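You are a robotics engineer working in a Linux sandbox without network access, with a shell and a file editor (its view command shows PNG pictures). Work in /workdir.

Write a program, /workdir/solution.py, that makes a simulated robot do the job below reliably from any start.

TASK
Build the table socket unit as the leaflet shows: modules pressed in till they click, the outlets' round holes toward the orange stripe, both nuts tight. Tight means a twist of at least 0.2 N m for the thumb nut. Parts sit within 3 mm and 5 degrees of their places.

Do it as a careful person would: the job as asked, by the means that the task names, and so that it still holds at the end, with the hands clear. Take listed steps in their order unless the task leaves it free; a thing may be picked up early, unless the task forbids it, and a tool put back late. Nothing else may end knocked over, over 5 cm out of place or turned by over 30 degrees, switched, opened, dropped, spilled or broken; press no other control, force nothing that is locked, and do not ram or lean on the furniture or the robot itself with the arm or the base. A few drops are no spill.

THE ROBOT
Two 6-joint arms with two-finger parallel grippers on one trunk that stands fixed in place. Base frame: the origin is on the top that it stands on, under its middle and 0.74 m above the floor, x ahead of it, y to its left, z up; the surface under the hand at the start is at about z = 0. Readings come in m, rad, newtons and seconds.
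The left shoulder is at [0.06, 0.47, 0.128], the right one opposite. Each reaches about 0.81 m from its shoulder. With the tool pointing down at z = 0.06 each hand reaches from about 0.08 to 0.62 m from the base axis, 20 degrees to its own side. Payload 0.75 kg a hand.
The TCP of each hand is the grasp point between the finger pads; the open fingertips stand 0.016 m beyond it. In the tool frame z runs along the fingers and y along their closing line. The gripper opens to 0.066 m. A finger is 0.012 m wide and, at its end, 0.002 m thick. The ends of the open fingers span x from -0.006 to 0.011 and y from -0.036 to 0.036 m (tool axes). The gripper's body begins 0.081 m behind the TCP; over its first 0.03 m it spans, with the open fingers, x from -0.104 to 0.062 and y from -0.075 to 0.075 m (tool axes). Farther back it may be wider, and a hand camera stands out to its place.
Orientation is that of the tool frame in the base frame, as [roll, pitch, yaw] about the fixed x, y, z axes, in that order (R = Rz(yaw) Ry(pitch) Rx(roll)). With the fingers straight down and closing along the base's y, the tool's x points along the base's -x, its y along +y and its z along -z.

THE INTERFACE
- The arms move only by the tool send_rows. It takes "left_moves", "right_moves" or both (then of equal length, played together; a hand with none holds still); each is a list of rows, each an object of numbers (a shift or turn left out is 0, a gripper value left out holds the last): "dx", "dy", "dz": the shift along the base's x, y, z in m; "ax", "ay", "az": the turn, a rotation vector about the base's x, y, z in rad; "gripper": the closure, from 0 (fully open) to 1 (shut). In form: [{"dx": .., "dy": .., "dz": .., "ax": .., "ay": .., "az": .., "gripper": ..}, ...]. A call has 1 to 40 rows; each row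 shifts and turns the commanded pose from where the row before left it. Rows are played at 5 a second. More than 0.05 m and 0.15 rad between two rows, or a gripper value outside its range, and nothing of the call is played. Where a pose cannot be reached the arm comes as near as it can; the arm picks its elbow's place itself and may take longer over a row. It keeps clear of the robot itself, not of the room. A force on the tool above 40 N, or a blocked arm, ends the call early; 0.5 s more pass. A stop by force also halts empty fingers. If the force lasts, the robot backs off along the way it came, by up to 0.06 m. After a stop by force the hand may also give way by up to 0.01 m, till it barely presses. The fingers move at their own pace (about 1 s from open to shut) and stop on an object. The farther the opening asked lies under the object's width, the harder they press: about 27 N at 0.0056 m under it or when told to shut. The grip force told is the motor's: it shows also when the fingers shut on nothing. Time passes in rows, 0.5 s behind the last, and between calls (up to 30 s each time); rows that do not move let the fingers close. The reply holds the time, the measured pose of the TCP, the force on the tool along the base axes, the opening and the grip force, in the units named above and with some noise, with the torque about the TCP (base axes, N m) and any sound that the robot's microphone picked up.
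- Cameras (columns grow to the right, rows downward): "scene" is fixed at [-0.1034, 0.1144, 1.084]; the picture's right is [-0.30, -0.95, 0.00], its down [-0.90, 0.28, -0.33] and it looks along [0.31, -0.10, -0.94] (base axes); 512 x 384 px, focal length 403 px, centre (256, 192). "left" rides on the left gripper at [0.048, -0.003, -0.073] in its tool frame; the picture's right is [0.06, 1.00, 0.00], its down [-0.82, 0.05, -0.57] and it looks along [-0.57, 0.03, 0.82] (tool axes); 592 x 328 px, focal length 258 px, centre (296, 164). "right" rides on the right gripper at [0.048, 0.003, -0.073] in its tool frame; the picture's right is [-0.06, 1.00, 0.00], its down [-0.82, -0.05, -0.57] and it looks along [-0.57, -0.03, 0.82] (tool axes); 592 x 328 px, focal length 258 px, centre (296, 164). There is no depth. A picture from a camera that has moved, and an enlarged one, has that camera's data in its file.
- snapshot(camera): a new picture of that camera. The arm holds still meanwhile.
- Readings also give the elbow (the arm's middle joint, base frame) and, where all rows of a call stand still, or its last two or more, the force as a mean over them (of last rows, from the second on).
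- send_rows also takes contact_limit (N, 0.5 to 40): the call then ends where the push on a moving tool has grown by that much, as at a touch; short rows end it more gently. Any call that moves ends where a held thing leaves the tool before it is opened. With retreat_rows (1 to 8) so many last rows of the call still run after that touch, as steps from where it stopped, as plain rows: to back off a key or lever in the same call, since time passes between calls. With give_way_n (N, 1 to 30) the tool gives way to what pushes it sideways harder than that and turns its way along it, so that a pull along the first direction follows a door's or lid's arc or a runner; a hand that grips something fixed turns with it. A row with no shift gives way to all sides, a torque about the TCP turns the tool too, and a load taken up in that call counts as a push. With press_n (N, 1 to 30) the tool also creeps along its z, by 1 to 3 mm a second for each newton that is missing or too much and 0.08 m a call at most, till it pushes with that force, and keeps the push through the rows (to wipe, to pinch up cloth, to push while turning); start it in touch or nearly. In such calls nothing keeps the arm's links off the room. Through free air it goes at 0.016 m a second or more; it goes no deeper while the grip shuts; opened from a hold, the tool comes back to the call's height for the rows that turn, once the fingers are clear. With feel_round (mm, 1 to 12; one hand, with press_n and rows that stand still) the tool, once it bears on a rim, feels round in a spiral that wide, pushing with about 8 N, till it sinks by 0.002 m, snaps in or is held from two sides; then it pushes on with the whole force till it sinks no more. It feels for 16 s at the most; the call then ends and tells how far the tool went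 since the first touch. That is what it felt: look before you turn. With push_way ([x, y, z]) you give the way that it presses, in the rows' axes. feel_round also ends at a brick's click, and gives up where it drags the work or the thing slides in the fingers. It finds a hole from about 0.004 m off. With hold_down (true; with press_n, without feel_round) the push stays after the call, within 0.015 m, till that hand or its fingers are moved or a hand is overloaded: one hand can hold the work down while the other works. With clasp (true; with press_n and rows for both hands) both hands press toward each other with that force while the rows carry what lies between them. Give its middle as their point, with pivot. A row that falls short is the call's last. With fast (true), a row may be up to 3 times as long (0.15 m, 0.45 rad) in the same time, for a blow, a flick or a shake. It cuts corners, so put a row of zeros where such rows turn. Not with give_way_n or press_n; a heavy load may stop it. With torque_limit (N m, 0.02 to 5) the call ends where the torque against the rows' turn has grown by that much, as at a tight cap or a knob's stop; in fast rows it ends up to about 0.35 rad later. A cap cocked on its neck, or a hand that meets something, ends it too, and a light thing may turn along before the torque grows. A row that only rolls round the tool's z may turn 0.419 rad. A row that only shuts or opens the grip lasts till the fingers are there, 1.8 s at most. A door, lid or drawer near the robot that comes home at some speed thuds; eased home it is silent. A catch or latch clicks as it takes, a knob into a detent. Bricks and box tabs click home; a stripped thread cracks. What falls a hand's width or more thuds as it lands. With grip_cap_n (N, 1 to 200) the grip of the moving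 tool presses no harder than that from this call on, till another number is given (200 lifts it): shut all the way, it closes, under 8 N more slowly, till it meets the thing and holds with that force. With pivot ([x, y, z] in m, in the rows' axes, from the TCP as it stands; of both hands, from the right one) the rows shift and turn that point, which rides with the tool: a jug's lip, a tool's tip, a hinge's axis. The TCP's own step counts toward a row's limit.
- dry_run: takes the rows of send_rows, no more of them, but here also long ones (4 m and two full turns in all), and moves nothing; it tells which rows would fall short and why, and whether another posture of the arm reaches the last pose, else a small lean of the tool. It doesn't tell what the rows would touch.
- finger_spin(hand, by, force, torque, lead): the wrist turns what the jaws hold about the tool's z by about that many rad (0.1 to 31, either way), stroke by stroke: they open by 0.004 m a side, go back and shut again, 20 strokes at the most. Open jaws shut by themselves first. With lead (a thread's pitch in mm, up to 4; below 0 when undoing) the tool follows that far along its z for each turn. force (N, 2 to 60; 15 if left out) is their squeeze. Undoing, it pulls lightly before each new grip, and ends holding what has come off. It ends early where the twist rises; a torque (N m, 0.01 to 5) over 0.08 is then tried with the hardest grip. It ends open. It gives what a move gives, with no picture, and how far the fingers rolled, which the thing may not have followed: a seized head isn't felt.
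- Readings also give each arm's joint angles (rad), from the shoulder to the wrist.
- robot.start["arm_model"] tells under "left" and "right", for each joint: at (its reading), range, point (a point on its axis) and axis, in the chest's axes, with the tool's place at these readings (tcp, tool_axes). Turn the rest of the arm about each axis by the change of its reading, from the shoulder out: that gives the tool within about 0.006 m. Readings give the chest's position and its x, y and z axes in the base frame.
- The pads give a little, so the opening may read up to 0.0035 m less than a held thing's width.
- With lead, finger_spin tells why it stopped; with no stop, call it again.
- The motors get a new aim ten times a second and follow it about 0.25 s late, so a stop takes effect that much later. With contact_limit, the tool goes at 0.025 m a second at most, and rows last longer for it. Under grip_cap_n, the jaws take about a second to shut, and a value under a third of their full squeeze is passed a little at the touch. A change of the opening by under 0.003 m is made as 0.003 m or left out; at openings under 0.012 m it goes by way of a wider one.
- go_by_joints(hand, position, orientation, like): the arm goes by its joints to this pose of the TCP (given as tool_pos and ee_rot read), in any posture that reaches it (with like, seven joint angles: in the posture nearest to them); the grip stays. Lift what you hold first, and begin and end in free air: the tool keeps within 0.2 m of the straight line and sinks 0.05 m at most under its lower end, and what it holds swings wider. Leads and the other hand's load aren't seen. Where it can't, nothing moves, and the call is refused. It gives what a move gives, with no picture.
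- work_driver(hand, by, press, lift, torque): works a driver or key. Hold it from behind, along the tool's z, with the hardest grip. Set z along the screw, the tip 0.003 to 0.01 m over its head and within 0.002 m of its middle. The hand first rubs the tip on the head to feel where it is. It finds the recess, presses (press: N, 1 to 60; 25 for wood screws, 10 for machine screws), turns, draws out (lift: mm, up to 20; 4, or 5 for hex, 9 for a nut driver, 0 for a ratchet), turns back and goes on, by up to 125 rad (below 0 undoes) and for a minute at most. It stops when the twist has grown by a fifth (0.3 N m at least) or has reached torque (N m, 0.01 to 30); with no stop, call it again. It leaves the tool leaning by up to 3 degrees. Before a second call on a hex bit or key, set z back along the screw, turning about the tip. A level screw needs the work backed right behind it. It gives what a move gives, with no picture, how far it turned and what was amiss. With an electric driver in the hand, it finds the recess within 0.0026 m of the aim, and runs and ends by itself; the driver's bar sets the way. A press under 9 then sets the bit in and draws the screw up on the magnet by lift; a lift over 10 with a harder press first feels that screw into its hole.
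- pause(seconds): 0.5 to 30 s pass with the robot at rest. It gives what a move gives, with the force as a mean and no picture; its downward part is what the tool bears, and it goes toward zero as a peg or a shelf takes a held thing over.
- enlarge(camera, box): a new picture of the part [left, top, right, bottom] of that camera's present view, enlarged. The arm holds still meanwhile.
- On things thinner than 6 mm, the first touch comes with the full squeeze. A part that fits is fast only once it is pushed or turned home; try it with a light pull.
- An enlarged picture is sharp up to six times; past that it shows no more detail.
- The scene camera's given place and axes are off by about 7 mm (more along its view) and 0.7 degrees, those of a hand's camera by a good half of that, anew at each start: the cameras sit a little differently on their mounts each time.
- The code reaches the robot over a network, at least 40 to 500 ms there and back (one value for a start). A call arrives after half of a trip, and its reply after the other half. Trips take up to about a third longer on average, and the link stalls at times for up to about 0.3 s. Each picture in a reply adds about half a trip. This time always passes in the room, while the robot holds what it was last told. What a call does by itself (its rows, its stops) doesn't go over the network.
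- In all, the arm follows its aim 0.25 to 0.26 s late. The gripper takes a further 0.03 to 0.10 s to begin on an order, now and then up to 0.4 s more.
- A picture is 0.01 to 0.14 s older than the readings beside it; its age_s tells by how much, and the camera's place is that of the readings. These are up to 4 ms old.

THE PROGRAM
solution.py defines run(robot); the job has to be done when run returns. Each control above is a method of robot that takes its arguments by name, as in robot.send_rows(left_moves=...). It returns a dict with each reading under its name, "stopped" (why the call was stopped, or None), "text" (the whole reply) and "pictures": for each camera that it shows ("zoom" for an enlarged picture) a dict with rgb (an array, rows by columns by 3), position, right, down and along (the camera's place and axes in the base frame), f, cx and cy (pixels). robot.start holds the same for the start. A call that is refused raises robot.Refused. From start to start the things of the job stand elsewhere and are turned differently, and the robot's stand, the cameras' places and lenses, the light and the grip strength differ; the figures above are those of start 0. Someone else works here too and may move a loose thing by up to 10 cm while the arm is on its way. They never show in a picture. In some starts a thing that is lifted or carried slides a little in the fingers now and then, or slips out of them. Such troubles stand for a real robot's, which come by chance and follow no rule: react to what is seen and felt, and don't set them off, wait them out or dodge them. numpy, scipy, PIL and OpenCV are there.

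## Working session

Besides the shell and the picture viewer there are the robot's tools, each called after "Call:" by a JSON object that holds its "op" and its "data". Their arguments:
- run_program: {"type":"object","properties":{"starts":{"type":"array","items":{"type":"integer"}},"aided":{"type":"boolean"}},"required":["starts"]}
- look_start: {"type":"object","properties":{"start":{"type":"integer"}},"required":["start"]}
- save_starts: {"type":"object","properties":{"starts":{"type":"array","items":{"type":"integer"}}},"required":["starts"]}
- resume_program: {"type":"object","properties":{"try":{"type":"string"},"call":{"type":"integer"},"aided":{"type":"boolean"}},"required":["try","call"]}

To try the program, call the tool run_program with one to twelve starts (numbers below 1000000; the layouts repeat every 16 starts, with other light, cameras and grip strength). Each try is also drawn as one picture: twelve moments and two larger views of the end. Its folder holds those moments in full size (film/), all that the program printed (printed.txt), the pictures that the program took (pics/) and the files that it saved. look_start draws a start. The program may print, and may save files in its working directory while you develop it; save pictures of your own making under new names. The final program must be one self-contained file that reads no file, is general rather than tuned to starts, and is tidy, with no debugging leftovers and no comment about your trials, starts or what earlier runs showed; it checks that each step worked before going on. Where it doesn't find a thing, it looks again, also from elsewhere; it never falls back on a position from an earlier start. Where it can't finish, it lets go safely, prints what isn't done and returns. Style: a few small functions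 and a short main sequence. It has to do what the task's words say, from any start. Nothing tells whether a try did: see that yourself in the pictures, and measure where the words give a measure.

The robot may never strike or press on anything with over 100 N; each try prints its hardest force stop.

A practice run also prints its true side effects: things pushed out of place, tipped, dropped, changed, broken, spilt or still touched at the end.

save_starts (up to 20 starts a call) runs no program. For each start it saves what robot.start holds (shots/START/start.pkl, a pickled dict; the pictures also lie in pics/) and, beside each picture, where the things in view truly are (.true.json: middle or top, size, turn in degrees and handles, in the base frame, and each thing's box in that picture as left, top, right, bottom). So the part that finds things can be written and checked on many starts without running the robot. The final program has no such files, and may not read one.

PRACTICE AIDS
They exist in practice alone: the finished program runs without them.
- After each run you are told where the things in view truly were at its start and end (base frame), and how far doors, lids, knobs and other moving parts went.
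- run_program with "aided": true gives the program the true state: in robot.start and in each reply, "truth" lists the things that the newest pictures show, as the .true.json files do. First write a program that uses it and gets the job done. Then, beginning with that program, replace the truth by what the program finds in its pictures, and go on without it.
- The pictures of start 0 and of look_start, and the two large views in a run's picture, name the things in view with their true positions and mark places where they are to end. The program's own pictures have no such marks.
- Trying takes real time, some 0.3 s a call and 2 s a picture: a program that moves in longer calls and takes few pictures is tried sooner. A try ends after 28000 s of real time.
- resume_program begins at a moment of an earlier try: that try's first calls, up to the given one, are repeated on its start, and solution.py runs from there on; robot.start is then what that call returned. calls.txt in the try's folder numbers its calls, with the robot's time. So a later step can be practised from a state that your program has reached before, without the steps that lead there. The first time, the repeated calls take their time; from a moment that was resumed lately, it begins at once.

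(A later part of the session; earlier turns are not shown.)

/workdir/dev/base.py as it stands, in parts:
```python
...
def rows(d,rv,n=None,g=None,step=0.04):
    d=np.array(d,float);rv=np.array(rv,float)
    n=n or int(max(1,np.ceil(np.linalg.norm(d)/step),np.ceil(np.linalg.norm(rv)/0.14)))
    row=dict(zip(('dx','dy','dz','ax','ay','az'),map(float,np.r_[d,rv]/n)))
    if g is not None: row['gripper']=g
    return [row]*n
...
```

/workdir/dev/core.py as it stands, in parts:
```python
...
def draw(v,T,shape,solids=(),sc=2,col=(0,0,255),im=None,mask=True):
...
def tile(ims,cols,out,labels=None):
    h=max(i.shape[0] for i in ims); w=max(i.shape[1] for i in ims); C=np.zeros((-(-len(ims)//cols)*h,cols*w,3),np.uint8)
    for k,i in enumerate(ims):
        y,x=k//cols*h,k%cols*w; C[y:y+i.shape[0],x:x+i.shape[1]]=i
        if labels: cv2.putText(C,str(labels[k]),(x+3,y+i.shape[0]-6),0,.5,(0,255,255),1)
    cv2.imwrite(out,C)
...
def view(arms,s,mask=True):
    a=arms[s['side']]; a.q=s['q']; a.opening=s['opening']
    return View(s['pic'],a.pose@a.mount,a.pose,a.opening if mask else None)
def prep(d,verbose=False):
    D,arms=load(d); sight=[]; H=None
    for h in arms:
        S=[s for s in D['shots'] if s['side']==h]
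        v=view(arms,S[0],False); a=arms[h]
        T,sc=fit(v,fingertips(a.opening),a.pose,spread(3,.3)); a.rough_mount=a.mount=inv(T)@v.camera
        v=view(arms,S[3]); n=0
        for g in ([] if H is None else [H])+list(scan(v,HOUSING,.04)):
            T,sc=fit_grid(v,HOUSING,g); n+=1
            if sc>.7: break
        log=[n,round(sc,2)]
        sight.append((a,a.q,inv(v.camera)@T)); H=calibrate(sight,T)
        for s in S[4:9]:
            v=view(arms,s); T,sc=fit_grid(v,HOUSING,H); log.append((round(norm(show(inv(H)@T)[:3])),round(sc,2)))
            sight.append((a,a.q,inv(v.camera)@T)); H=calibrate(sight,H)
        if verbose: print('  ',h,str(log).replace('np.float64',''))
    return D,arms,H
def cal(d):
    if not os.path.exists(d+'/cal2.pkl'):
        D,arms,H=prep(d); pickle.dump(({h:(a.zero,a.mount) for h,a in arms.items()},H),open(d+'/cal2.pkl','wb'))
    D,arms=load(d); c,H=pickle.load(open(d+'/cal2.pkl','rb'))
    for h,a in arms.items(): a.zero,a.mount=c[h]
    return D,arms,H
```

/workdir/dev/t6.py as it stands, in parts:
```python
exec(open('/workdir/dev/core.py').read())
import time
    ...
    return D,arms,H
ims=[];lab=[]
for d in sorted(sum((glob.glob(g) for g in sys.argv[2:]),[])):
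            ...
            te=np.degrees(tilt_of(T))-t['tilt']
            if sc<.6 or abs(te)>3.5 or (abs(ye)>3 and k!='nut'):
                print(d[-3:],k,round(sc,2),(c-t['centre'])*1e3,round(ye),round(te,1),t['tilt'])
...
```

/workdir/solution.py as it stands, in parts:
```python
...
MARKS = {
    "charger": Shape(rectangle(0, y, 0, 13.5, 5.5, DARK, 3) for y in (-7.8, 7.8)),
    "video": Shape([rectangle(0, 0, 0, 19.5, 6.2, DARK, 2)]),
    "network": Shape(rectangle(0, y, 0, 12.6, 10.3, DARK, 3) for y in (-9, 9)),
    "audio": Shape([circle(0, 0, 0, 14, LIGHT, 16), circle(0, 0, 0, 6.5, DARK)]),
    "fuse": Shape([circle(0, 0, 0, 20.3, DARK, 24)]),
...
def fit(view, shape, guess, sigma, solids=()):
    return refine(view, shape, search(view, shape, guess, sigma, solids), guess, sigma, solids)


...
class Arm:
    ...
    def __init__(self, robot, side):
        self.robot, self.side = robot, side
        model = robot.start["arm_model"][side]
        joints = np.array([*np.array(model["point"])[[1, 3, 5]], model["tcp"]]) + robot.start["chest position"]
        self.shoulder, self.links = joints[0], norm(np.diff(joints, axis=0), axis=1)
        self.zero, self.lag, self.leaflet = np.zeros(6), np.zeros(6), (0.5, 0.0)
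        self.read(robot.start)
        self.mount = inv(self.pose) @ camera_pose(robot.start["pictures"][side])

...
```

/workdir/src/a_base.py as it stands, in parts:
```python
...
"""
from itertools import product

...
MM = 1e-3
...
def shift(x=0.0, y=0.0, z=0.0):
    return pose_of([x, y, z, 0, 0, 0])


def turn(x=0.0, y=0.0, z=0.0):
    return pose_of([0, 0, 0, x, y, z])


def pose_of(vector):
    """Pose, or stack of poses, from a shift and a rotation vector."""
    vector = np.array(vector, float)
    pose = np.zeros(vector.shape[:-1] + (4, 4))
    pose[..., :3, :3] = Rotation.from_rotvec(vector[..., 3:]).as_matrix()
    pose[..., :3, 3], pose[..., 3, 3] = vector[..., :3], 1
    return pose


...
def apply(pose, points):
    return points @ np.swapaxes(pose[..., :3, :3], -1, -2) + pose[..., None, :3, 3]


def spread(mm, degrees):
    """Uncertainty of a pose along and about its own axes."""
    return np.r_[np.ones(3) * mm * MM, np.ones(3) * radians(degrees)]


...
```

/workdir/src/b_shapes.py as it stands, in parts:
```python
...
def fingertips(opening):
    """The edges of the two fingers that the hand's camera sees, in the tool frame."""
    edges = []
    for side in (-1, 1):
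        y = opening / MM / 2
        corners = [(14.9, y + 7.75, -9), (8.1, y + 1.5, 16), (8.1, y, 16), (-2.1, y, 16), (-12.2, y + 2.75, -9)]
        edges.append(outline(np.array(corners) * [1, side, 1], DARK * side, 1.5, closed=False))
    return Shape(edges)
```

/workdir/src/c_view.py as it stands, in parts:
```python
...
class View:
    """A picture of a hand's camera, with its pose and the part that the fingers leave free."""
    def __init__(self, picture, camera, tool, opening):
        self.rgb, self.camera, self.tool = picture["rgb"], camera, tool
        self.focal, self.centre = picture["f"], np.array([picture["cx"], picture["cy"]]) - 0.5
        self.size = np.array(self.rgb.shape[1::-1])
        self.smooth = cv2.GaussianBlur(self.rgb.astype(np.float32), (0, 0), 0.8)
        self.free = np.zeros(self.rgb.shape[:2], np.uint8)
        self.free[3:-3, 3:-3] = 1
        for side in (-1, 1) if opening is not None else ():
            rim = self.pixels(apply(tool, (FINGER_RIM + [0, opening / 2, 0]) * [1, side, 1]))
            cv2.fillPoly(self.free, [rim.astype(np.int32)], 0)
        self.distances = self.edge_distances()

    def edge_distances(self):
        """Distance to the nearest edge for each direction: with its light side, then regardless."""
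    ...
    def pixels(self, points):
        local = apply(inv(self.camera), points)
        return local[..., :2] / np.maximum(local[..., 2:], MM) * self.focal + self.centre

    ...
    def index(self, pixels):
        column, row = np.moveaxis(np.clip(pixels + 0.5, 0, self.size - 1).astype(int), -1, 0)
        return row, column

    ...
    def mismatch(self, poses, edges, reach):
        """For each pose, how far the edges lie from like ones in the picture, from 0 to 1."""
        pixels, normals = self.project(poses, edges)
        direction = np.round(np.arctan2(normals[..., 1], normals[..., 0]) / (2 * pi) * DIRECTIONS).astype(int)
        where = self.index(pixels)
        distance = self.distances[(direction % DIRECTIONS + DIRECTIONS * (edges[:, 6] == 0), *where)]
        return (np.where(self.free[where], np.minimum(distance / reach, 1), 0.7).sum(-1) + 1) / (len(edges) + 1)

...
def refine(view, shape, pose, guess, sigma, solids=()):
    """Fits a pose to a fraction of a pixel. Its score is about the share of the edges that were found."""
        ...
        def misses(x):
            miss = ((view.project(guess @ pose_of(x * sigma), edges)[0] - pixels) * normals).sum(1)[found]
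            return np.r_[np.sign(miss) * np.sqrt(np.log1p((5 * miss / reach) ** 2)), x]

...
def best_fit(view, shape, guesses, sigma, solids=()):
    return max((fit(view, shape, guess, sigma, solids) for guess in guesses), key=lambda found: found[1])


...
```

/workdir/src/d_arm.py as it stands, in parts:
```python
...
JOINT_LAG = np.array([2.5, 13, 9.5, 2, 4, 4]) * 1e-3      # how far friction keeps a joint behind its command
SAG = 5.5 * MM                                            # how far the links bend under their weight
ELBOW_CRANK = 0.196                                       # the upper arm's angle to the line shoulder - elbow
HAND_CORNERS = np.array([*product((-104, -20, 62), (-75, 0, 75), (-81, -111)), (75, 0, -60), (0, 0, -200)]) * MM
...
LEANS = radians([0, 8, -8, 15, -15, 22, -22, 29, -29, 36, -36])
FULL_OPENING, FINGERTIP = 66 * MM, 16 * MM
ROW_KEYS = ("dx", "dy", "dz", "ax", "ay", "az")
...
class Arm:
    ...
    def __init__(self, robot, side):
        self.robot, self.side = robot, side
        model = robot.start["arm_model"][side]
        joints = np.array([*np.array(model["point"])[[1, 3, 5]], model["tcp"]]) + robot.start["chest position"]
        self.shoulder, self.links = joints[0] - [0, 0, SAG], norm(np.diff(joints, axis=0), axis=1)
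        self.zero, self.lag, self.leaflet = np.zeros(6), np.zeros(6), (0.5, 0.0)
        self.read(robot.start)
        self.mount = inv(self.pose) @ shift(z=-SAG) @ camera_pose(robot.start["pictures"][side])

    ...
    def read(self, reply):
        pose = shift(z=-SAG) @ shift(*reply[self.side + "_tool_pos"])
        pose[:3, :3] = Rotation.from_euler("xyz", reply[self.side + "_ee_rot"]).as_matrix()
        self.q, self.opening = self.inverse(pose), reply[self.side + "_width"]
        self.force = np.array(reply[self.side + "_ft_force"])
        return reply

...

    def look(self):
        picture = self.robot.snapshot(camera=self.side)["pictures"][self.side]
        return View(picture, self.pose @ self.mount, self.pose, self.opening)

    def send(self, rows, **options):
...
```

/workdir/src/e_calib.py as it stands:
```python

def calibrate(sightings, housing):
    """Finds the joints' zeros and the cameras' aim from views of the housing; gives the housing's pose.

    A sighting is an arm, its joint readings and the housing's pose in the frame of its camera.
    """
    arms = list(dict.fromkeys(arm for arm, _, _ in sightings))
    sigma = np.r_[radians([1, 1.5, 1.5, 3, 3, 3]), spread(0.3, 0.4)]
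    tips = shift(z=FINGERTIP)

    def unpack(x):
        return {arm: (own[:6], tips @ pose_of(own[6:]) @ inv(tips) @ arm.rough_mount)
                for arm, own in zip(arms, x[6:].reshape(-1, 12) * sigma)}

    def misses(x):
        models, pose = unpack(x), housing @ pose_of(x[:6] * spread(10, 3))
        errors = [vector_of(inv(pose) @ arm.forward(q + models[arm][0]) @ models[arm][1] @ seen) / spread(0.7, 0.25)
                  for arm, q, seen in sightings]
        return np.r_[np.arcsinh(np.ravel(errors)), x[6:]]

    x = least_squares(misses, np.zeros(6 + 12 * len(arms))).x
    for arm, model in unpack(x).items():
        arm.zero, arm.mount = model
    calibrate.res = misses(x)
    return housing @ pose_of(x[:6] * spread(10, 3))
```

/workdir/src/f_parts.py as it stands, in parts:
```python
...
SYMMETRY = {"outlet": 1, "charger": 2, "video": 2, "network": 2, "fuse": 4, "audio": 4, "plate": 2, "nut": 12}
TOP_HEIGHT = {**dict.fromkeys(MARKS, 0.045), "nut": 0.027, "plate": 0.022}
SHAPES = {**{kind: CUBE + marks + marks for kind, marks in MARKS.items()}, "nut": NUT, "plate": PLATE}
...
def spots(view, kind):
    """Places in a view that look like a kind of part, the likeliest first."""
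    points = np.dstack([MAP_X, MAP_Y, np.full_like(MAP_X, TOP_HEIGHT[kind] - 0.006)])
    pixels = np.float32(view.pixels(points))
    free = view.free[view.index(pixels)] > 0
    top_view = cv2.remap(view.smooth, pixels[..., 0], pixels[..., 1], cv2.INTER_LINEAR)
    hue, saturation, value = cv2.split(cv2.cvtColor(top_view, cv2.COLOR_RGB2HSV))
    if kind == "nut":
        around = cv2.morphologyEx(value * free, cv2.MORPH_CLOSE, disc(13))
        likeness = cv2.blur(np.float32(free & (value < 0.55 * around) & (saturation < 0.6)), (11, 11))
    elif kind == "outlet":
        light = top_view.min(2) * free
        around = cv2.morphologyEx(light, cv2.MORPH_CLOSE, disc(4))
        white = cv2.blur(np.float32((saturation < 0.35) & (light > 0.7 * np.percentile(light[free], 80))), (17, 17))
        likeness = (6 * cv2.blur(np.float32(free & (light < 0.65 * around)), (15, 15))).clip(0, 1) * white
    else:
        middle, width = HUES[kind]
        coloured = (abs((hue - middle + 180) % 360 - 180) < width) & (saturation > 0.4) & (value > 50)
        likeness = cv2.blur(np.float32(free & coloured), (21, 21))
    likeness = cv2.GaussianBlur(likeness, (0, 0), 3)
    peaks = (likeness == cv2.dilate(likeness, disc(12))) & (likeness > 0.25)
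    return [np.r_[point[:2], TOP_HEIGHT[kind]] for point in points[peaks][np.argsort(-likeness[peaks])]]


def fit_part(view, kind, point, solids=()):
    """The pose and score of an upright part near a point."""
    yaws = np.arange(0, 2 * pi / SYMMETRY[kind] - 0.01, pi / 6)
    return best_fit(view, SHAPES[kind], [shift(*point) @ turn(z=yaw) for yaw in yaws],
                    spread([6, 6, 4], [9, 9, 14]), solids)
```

```bash
cd /workdir && python - <<'EOF'
p='src/b_shapes.py'; s=open(p).read()
s=s.replace("[(14.9, y + 7.75, -9), (8.1, y + 1.5, 16), (8.1, y, 16), (-2.1, y, 16), (-12.2, y + 2.75, -9)]","[(14.9, y + 7.75, -9), (8.4, y + 1.5, 16), (8.4, y, 16), (-1.8, y, 16), (-12.2, y + 2.75, -9)]")
open(p,'w').write(s)
p='dev/core.py'; s=open(p).read()
s=s.replace('''        v=view(arms,S[0],False); a=arms[h]
        T,sc=fit(v,fingertips(a.opening),a.pose,spread(3,.3)); a.rough_mount=a.mount=inv(T)@v.camera
''','''        a=arms[h]; r=[]
        for s in S[:2]:
            v=view(arms,s,False); T,sc=best_fit(v,fingertips(a.opening),[a.pose]*3,spread(3,.3)); r.append((sc,inv(T)@v.camera))
        a.rough_mount=a.mount=max(r,key=lambda x:x[0])[1]
''')
open(p,'w').write(s)
p='dev/t6.py'; s=open(p).read()
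s=s.replace("            if sc<.6 or","            stats.setdefault(k,[]).append([sc,*((c-t['centre'])*1e3-((H@shift(z=-.0035))[:3,3]-[t for t in D['truth'] if 'housing' in t['name']][0]['centre'])*1e3),ye,te])\n            if sc<.6 or").replace("ims=[];lab=[]","ims=[];lab=[];stats={}")
s+="for k,x in stats.items(): x=np.array(x); print(k,len(x),'min score',x[:,0].min().round(2),'mean',x.mean(0),'sd',x.std(0))\n"
open(p,'w').write(s)
EOF
rm runs/011_*/cal2.pkl; time python dev/t6.py fit 'runs/011_*'
```

```text
t32 nut 0.61 [1.35 2.25 2.59] -13 -9.0 28
t32 nut 0.86 [ 0.9  -1.17 -1.25] -8 9.5 0
t33 nut 0.78 [-4.38  2.57 -0.94] 11 8.5 0
t33 charger 0.86 [ 0.4   2.64 -3.  ] -1 5.2 0
t33 nut 0.78 [-1.84  1.65 -0.82] 6 8.9 0
t35 network 0.75 [ 4.4   0.97 -8.14] 0 3.8 0
t35 nut 0.72 [-3.28  3.15  3.09] 1 -11.1 29
t35 charger 0.88 [ 4.73 -1.27 -7.45] 0 -4.4 17
t35 nut 0.56 [ 4.31  1.27 -1.44] 11 5.8 0
t36 network 0.84 [-4.39  0.94 -7.86] 0 4.7 0
t36 nut 0.8 [-8.09  1.68 -0.97] 8 9.6 0
t36 nut 0.74 [-4.78  0.97 -0.71] -6 9.3 0
t38 nut 0.82 [-13.65   2.01  -0.88] -5 8.7 0
t38 nut 0.83 [-9.   -2.63 -1.55] 12 9.9 0
t39 network 0.84 [ 6.39 -0.58 -3.91] 0 4.7 0
t39 nut 0.76 [ 4.56  0.6  -1.25] -4 8.6 0
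t39 nut 0.78 [ 6.53 -1.9  -0.8 ] -11 9.7 0
t41 nut 0.7 [-1.39  1.08 -1.03] 1 12.2 0
t41 nut 0.7 [-5.56 -2.36  5.14] -10 -15.2 26
t45 nut 0.89 [ 1.26  3.29 -0.62] -11 9.2 0
t45 nut 0.72 [ 0.08  0.72 -1.04] -2 10.9 0
outlet 24 min score 0.87 mean [ 0.91 -0.16  0.76 -5.83  0.08  0.7 ] sd [0.02 1.32 0.59 0.8  0.39 0.5 ]
video 8 min score 0.82 mean [ 0.89 -0.66  0.65 -6.58 -0.11  0.36] sd [0.04 1.2  0.23 1.27 0.44 0.4 ]
network 8 min score 0.75 mean [ 0.83 -0.02  0.54 -6.24 -0.09  2.33] sd [0.04 1.11 0.55 0.39 0.13 1.64]
nut 16 min score 0.56 mean [ 0.75 -1.93  0.62 -0.07 -1.35  5.34] sd [0.08 2.16 1.56 2.19 8.31 8.39]
fuse 8 min score 0.86 mean [ 0.9   0.7  -0.13 -5.7   0.04  0.81] sd [0.02 2.25 0.62 1.19 0.7  1.07]
charger 8 min score 0.84 mean [ 0.88  0.6  -0.25 -5.48 -0.19  0.11] sd [0.03 1.74 1.13 1.11 0.35 2.67]
audio 8 min score 0.83 mean [ 0.89  1.23  0.48 -6.94 -0.3   0.44] sd [0.03 2.53 0.74 0.96 0.59 0.51]
real	1m54.573s
user	1m54.415s
sys	0m0.588s
```

View /workdir/dev/a.png

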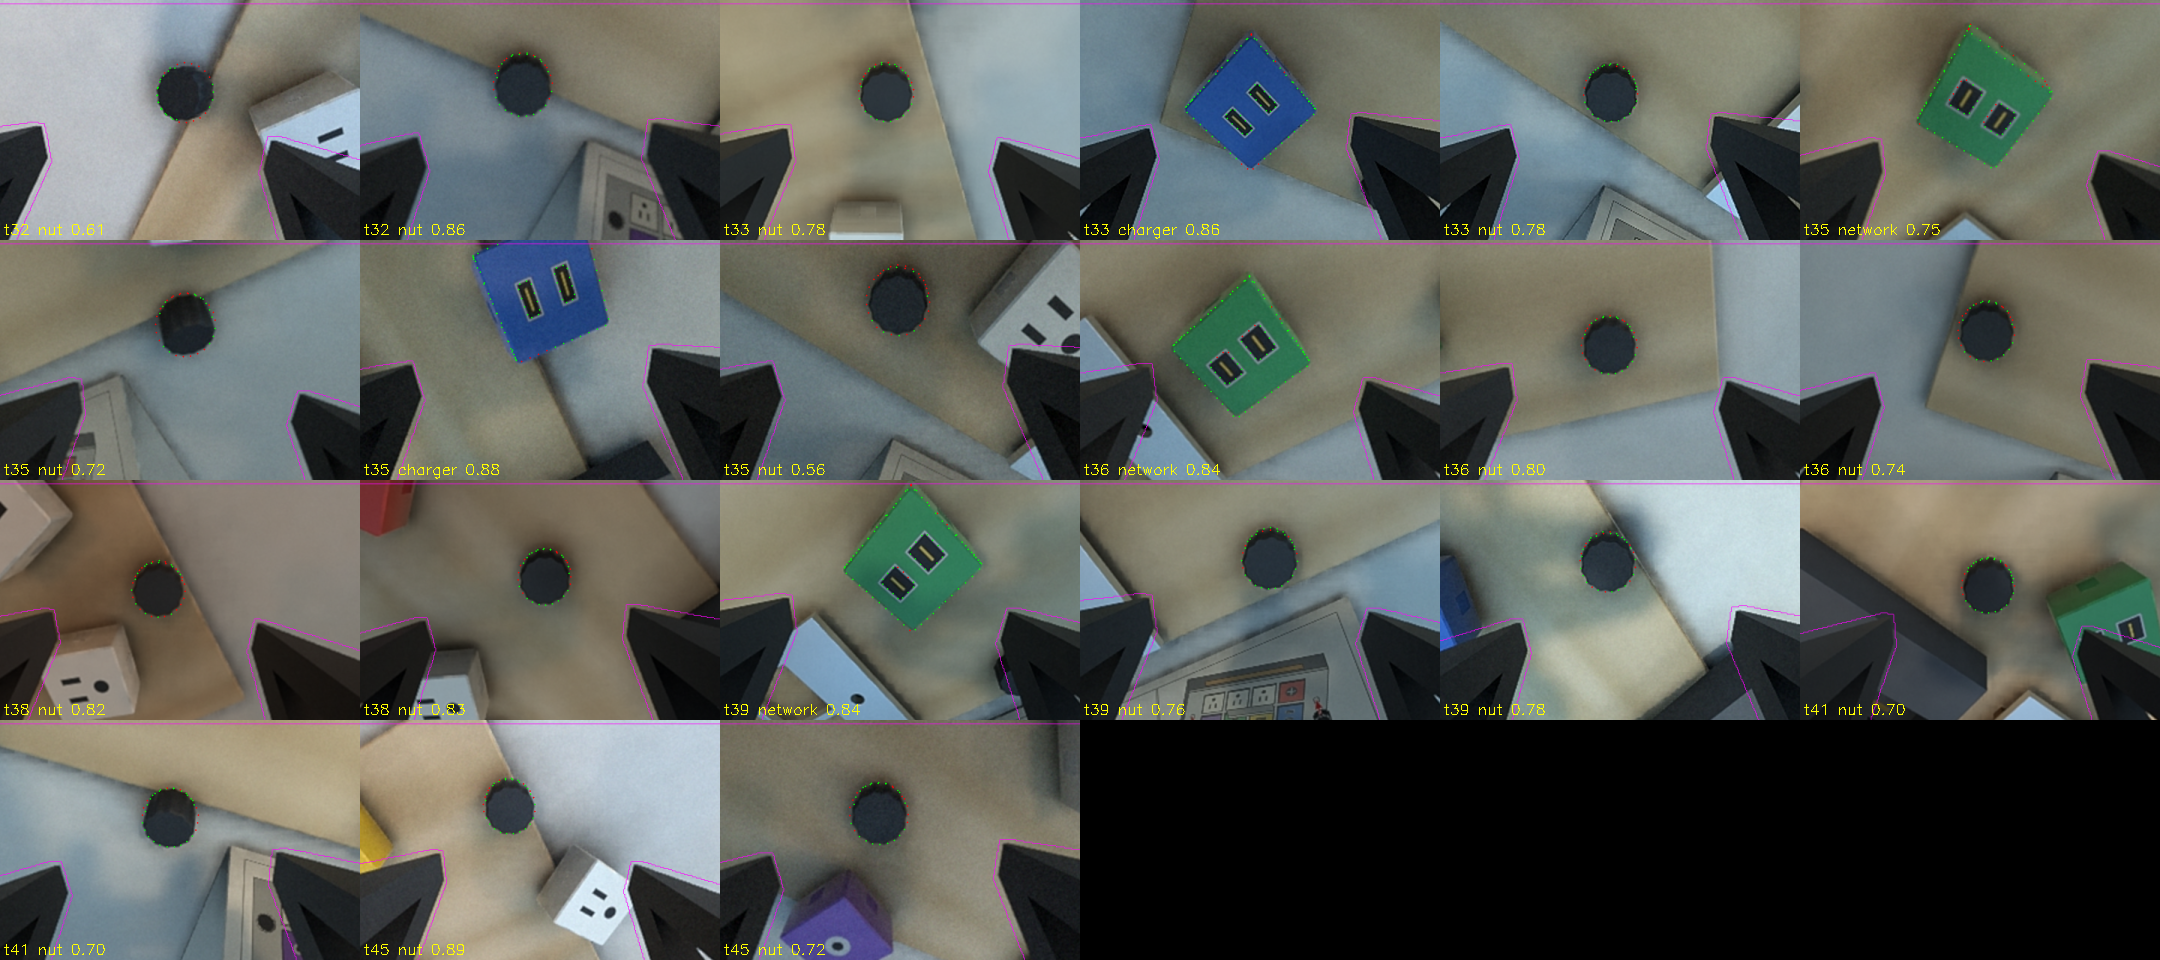

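```bash
cd /workdir
python - <<'EOF'
p='src/d_arm.py'; s=open(p).read()
s=s.replace("joints[0] - [0, 0, SAG]","joints[0]").replace("shift(z=-SAG) @ ","")
s=s.replace("SAG = 5.5 * MM                                            # how far the links bend under their weight\n","")
s=s.replace("FULL_OPENING, FINGERTIP = 66 * MM, 16 * MM","FULL_OPENING, FINGERTIPS = 66 * MM, shift(x=3.3 * MM, z=16 * MM)")
s=s.replace('''        self.mount = inv(self.pose) @ camera_pose''','''        self.mount = self.rough_mount = inv(self.pose) @ camera_pose''')
s=s.replace('''    def look(self):
        picture = self.robot.snapshot(camera=self.side)["pictures"][self.side]
        return View(picture, self.pose @ self.mount, self.pose, self.opening)
''','''    def look(self, at_fingers=False):
        picture = self.robot.snapshot(camera=self.side)["pictures"][self.side]
        return View(picture, self.pose @ self.mount, self.pose, None if at_fingers else self.opening)
''')
open(p,'w').write(s)
p='src/e_calib.py'; s=open(p).read()
s=s.replace("    tips = shift(z=FINGERTIP)\n","").replace("tips @ pose_of(own[6:]) @ inv(tips)","FINGERTIPS @ pose_of(own[6:]) @ inv(FINGERTIPS)").replace("    calibrate.res = misses(x)\n","")
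open(p,'w').write(s)
p='src/c_view.py'; s=open(p).read()
s=s.replace("        self.distances = self.edge_distances()\n\n    def edge_distances(self):","\n    @cached_property\n    def distances(self):")
open(p,'w').write(s)
p='src/a_base.py'; s=open(p).read()
s=s.replace("from itertools import product","from functools import cached_property\nfrom itertools import product")
open(p,'w').write(s)
p='src/f_parts.py'; s=open(p).read()
s=s.replace('"plate": 0.022}','"plate": 0.024, "housing": 0.047}')
s=s.replace("free & (value < 0.55 * around) & (saturation < 0.6)","free & (value < 0.5 * around) & (saturation < 0.6)")
a=s.index('def fit_part(')
s=s[:a]+'''def fit_part(view, kind, point, solids=()):
    """The pose and score of a roughly upright module or nut near a point."""
    shape, sigma = SHAPES[kind], spread([5, 5, 4], [9, 9, 8])
    grid = np.mgrid[-0.009:0.01:0.003, -0.009:0.01:0.003, 0:1, 0:1, 0:1, 0:2 * pi / SYMMETRY[kind]:pi / 18]
    poses = shift(*point) @ pose_of(grid.reshape(6, 49, -1).T)
    reach = 0.005 * view.focal / norm(point - view.camera[:3, 3])
    cost = view.mismatch(poses, shape.edges[shape.edges[:, 2] > -MM], reach)
    pose, _ = best_fit(view, shape, [poses[k, cost[k].argmin()] for k in np.argsort(cost.min(1))[:3]], sigma, solids)
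    turned = [pose @ turn(z=k * pi / 2) for k in range(max(1, 4 // SYMMETRY[kind]))]
    return max((refine(view, shape, guess, guess, sigma, solids) for guess in turned), key=lambda found: found[1])

'''
open(p,'w').write(s)
EOF
sed -i 's/scan(v,HOUSING,.04)/scan(v,HOUSING,.047)/' dev/core.py; sed -i 's/shift(z=-.0035)/shift(z=-.0095)/' dev/t6.py
rm runs/011_*/cal2.pkl
cat > dev/t10.py <<'EOF'
exec(open('/workdir/dev/core.py').read())
import time
KINDS=list(MARKS)+['nut']; TP={k:[] for k in KINDS}; FP={k:[] for k in KINDS}; ims=[];lab=[]
for d in sorted(sum((glob.glob(g) for g in sys.argv[1:]),[])):
    D,arms,H=cal(d); P=[t for t in D['truth'] if 'plate' in t['name']][0]['centre']; t0=time.time()
    best={i:0 for i,t in enumerate(D['truth']) if any(k in t['name'] for k in KINDS)}
    for s in D['shots']:
        if s['tag']!='survey': continue
        v=view(arms,s)
        for k in KINDS:
            for p in spots(v,k):
                loc=apply(inv(H),p[None])[0]
                if abs(loc[0])<.15 and abs(loc[1])<.075: continue
                if abs(p[0]-P[0])<.07 and abs(p[1]-P[1])<.15: continue
                if p[0]>P[0]+.085 and abs(p[1]-P[1])<.27: continue
                T,sc=fit_part(v,k,p)
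                m=[i for i in best if k in D['truth'][i]['name'] and norm(T[:2,3]-D['truth'][i]['centre'][:2])<.025]
                if m: best[m[0]]=max(best[m[0]],sc); TP[k].append(sc)
                else:
                    FP[k].append(sc)
                    if sc>.6:
                        u=v.pixels(T[None,:3,3])[0].astype(int).clip([50,50],[542,278]); ims.append(draw(v,T,SHAPES[k],sc=2)[2*u[1]-100:2*u[1]+100,2*u[0]-100:2*u[0]+100]); lab.append(f'{k} {sc:.2f}')
    print(d[-3:],' '.join(f"{D['truth'][i]['name'][:3]} {n:.2f}" for i,n in best.items()),round(time.time()-t0))
for k in KINDS: print(k,len(FP[k]),np.sort(FP[k])[::-1][:8],'TP pct',np.percentile(TP[k],[10,30,50]))
if ims: tile(ims[:16],8,'dev/a.png',lab)
EOF
python dev/t10.py 'runs/011_*'; python dev/t6.py fit 'runs/011_*' | grep -v "t.. nut"
```

```text
Traceback (most recent call last):
  File "/workdir/dev/t10.py", line 16, in <module>
    T,sc=fit_part(v,k,p)
         ~~~~~~~~^^^^^^^
  File "/workdir/src/f_parts.py", line 43, in fit_part
    poses = shift(*point) @ pose_of(grid.reshape(6, 49, -1).T)
                            ~~~~~~~^^^^^^^^^^^^^^^^^^^^^^^^^^^
  File "/workdir/src/a_base.py", line 38, in pose_of
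    pose[..., :3, :3] = Rotation.from_rotvec(vector[..., 3:]).as_matrix()
                        ~~~~~~~~~~~~~~~~~~~~^^^^^^^^^^^^^^^^^
  File "scipy/spatial/transform/_rotation.pyx", line 1280, in scipy.spatial.transform._rotation.Rotation.from_rotvec
ValueError: Expected `rot_vec` to have shape (3,) or (N, 3), got (18, 49, 3)
Traceback (most recent call last):
  File "/workdir/dev/t6.py", line 37, in <module>
    T,sc=fit_part(v,k,P[0]); c=(T@shift(z=-t['size'][2]/2))[:3,3]
         ~~~~~~~~^^^^^^^^^^
  File "/workdir/src/f_parts.py", line 43, in fit_part
    poses = shift(*point) @ pose_of(grid.reshape(6, 49, -1).T)
                            ~~~~~~~^^^^^^^^^^^^^^^^^^^^^^^^^^^
  File "/workdir/src/a_base.py", line 38, in pose_of
    pose[..., :3, :3] = Rotation.from_rotvec(vector[..., 3:]).as_matrix()
                        ~~~~~~~~~~~~~~~~~~~~^^^^^^^^^^^^^^^^^
  File "scipy/spatial/transform/_rotation.pyx", line 1280, in scipy.spatial.transform._rotation.Rotation.from_rotvec
ValueError: Expected `rot_vec` to have shape (3,) or (N, 3), got (36, 49, 3)
```

```bash
cd /workdir && python - <<'EOF'
p='src/a_base.py'; s=open(p).read()
s=s.replace('''    vector = np.array(vector, float)
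    pose = np.zeros(vector.shape[:-1] + (4, 4))
    pose[..., :3, :3] = Rotation.from_rotvec(vector[..., 3:]).as_matrix()
    pose[..., :3, 3], pose[..., 3, 3] = vector[..., :3], 1
    return pose
''','''    rows = np.array(vector, float).reshape(-1, 6)
    poses = np.tile(np.eye(4), (len(rows), 1, 1))
    poses[:, :3, :3], poses[:, :3, 3] = Rotation.from_rotvec(rows[:, 3:]).as_matrix(), rows[:, :3]
    return poses.reshape(np.shape(vector)[:-1] + (4, 4))
''')
open(p,'w').write(s)
EOF
python dev/t10.py 'runs/011_*'; cp dev/a.png dev/b.png; python dev/t6.py fit 'runs/011_*' | grep -v "t.. nut"
```

```text
t32 fus 0.92 out 0.94 out 0.95 out 0.90 cha 0.90 vid 0.95 net 0.94 aud 0.90 thu 0.87 thu 0.94 13
t33 fus 0.91 out 0.92 out 0.94 out 0.94 cha 0.95 vid 0.94 net 0.94 aud 0.95 thu 0.94 thu 0.84 14
t35 fus 0.94 out 0.93 out 0.93 out 0.94 cha 0.88 vid 0.94 net 0.88 aud 0.92 thu 0.94 thu 0.94 16
t36 fus 0.91 out 0.84 out 0.90 out 0.94 cha 0.89 vid 0.94 net 0.94 aud 0.92 thu 0.94 thu 0.94 15
t38 fus 0.94 out 0.94 out 0.93 out 0.90 cha 0.95 vid 0.94 net 0.89 aud 0.93 thu 0.94 thu 0.94 15
t39 fus 0.95 out 0.94 out 0.92 out 0.95 cha 0.92 vid 0.95 net 0.92 aud 0.88 thu 0.90 thu 0.94 14
t41 fus 0.94 out 0.90 out 0.92 out 0.95 cha 0.94 vid 0.94 net 0.95 aud 0.89 thu 0.94 thu 0.94 15
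t45 fus 0.94 out 0.90 out 0.94 out 0.93 cha 0.91 vid 0.91 net 0.94 aud 0.95 thu 0.94 thu 0.93 15
charger 21 [0.68 0.68 0.67 0.66 0.65 0.65 0.64 0.63] TP pct [0.82 0.86 0.89]
video 4 [0.46 0.43 0.43 0.39] TP pct [0.76 0.92 0.94]
network 0 [] TP pct [0.79 0.86 0.89]
audio 0 [] TP pct [0.76 0.87 0.89]
fuse 3 [0.41 0.39 0.37] TP pct [0.82 0.86 0.91]
outlet 179 [0.71 0.69 0.69 0.69 0.67 0.66 0.65 0.65] TP pct [0.87 0.9  0.91]
nut 38 [0.87 0.79 0.78 0.75 0.7  0.7  0.64 0.64] TP pct [0.77 0.83 0.89]
t33 charger 0.85 [0.38 2.67 2.44] -1 5.3 0
t35 network 0.72 [ 4.4   1.02 -2.57] 0 3.8 0
t35 charger 0.88 [ 4.76 -1.25 -1.92] 0 -4.4 17
t36 network 0.83 [-4.41  0.91 -2.43] 0 4.7 0
t38 outlet 0.27 [-0.57 28.3   4.45] 3 6.8 0
t39 network 0.84 [ 6.33 -0.62  1.45] 0 4.5 0
t41 outlet 0.9 [-0.02 -0.24 -0.21] -1 6.6 0
outlet 24 min score 0.27 mean [ 0.88 -0.02  1.95  0.32  0.17  1.12] sd [0.13 2.13 5.66 1.41 0.64 1.71]
video 8 min score 0.82 mean [ 0.89 -0.88  0.62 -0.73 -0.11  0.37] sd [0.04 1.17 0.25 1.22 0.44 0.44]
network 8 min score 0.72 mean [ 0.82 -0.28  0.52 -0.27 -0.11  2.34] sd [0.05 1.03 0.57 0.38 0.16 1.57]
nut 16 min score 0.65 mean [ 0.81 -0.9   0.55  0.93 -1.26  5.24] sd [0.07 2.09 0.98 2.63 7.82 8.71]
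fuse 8 min score 0.85 mean [ 0.9   0.42 -0.13  0.28  0.05  0.7 ] sd [0.02 2.2  0.64 1.19 0.72 0.93]
charger 8 min score 0.84 mean [ 0.88  0.37 -0.23  0.45 -0.17  0.09] sd [0.03 1.71 1.14 1.14 0.37 2.69]
audio 8 min score 0.83 mean [ 0.89  1.01  0.49 -0.97 -0.32  0.53] sd [0.03 2.43 0.77 0.95 0.63 0.6 ]
```

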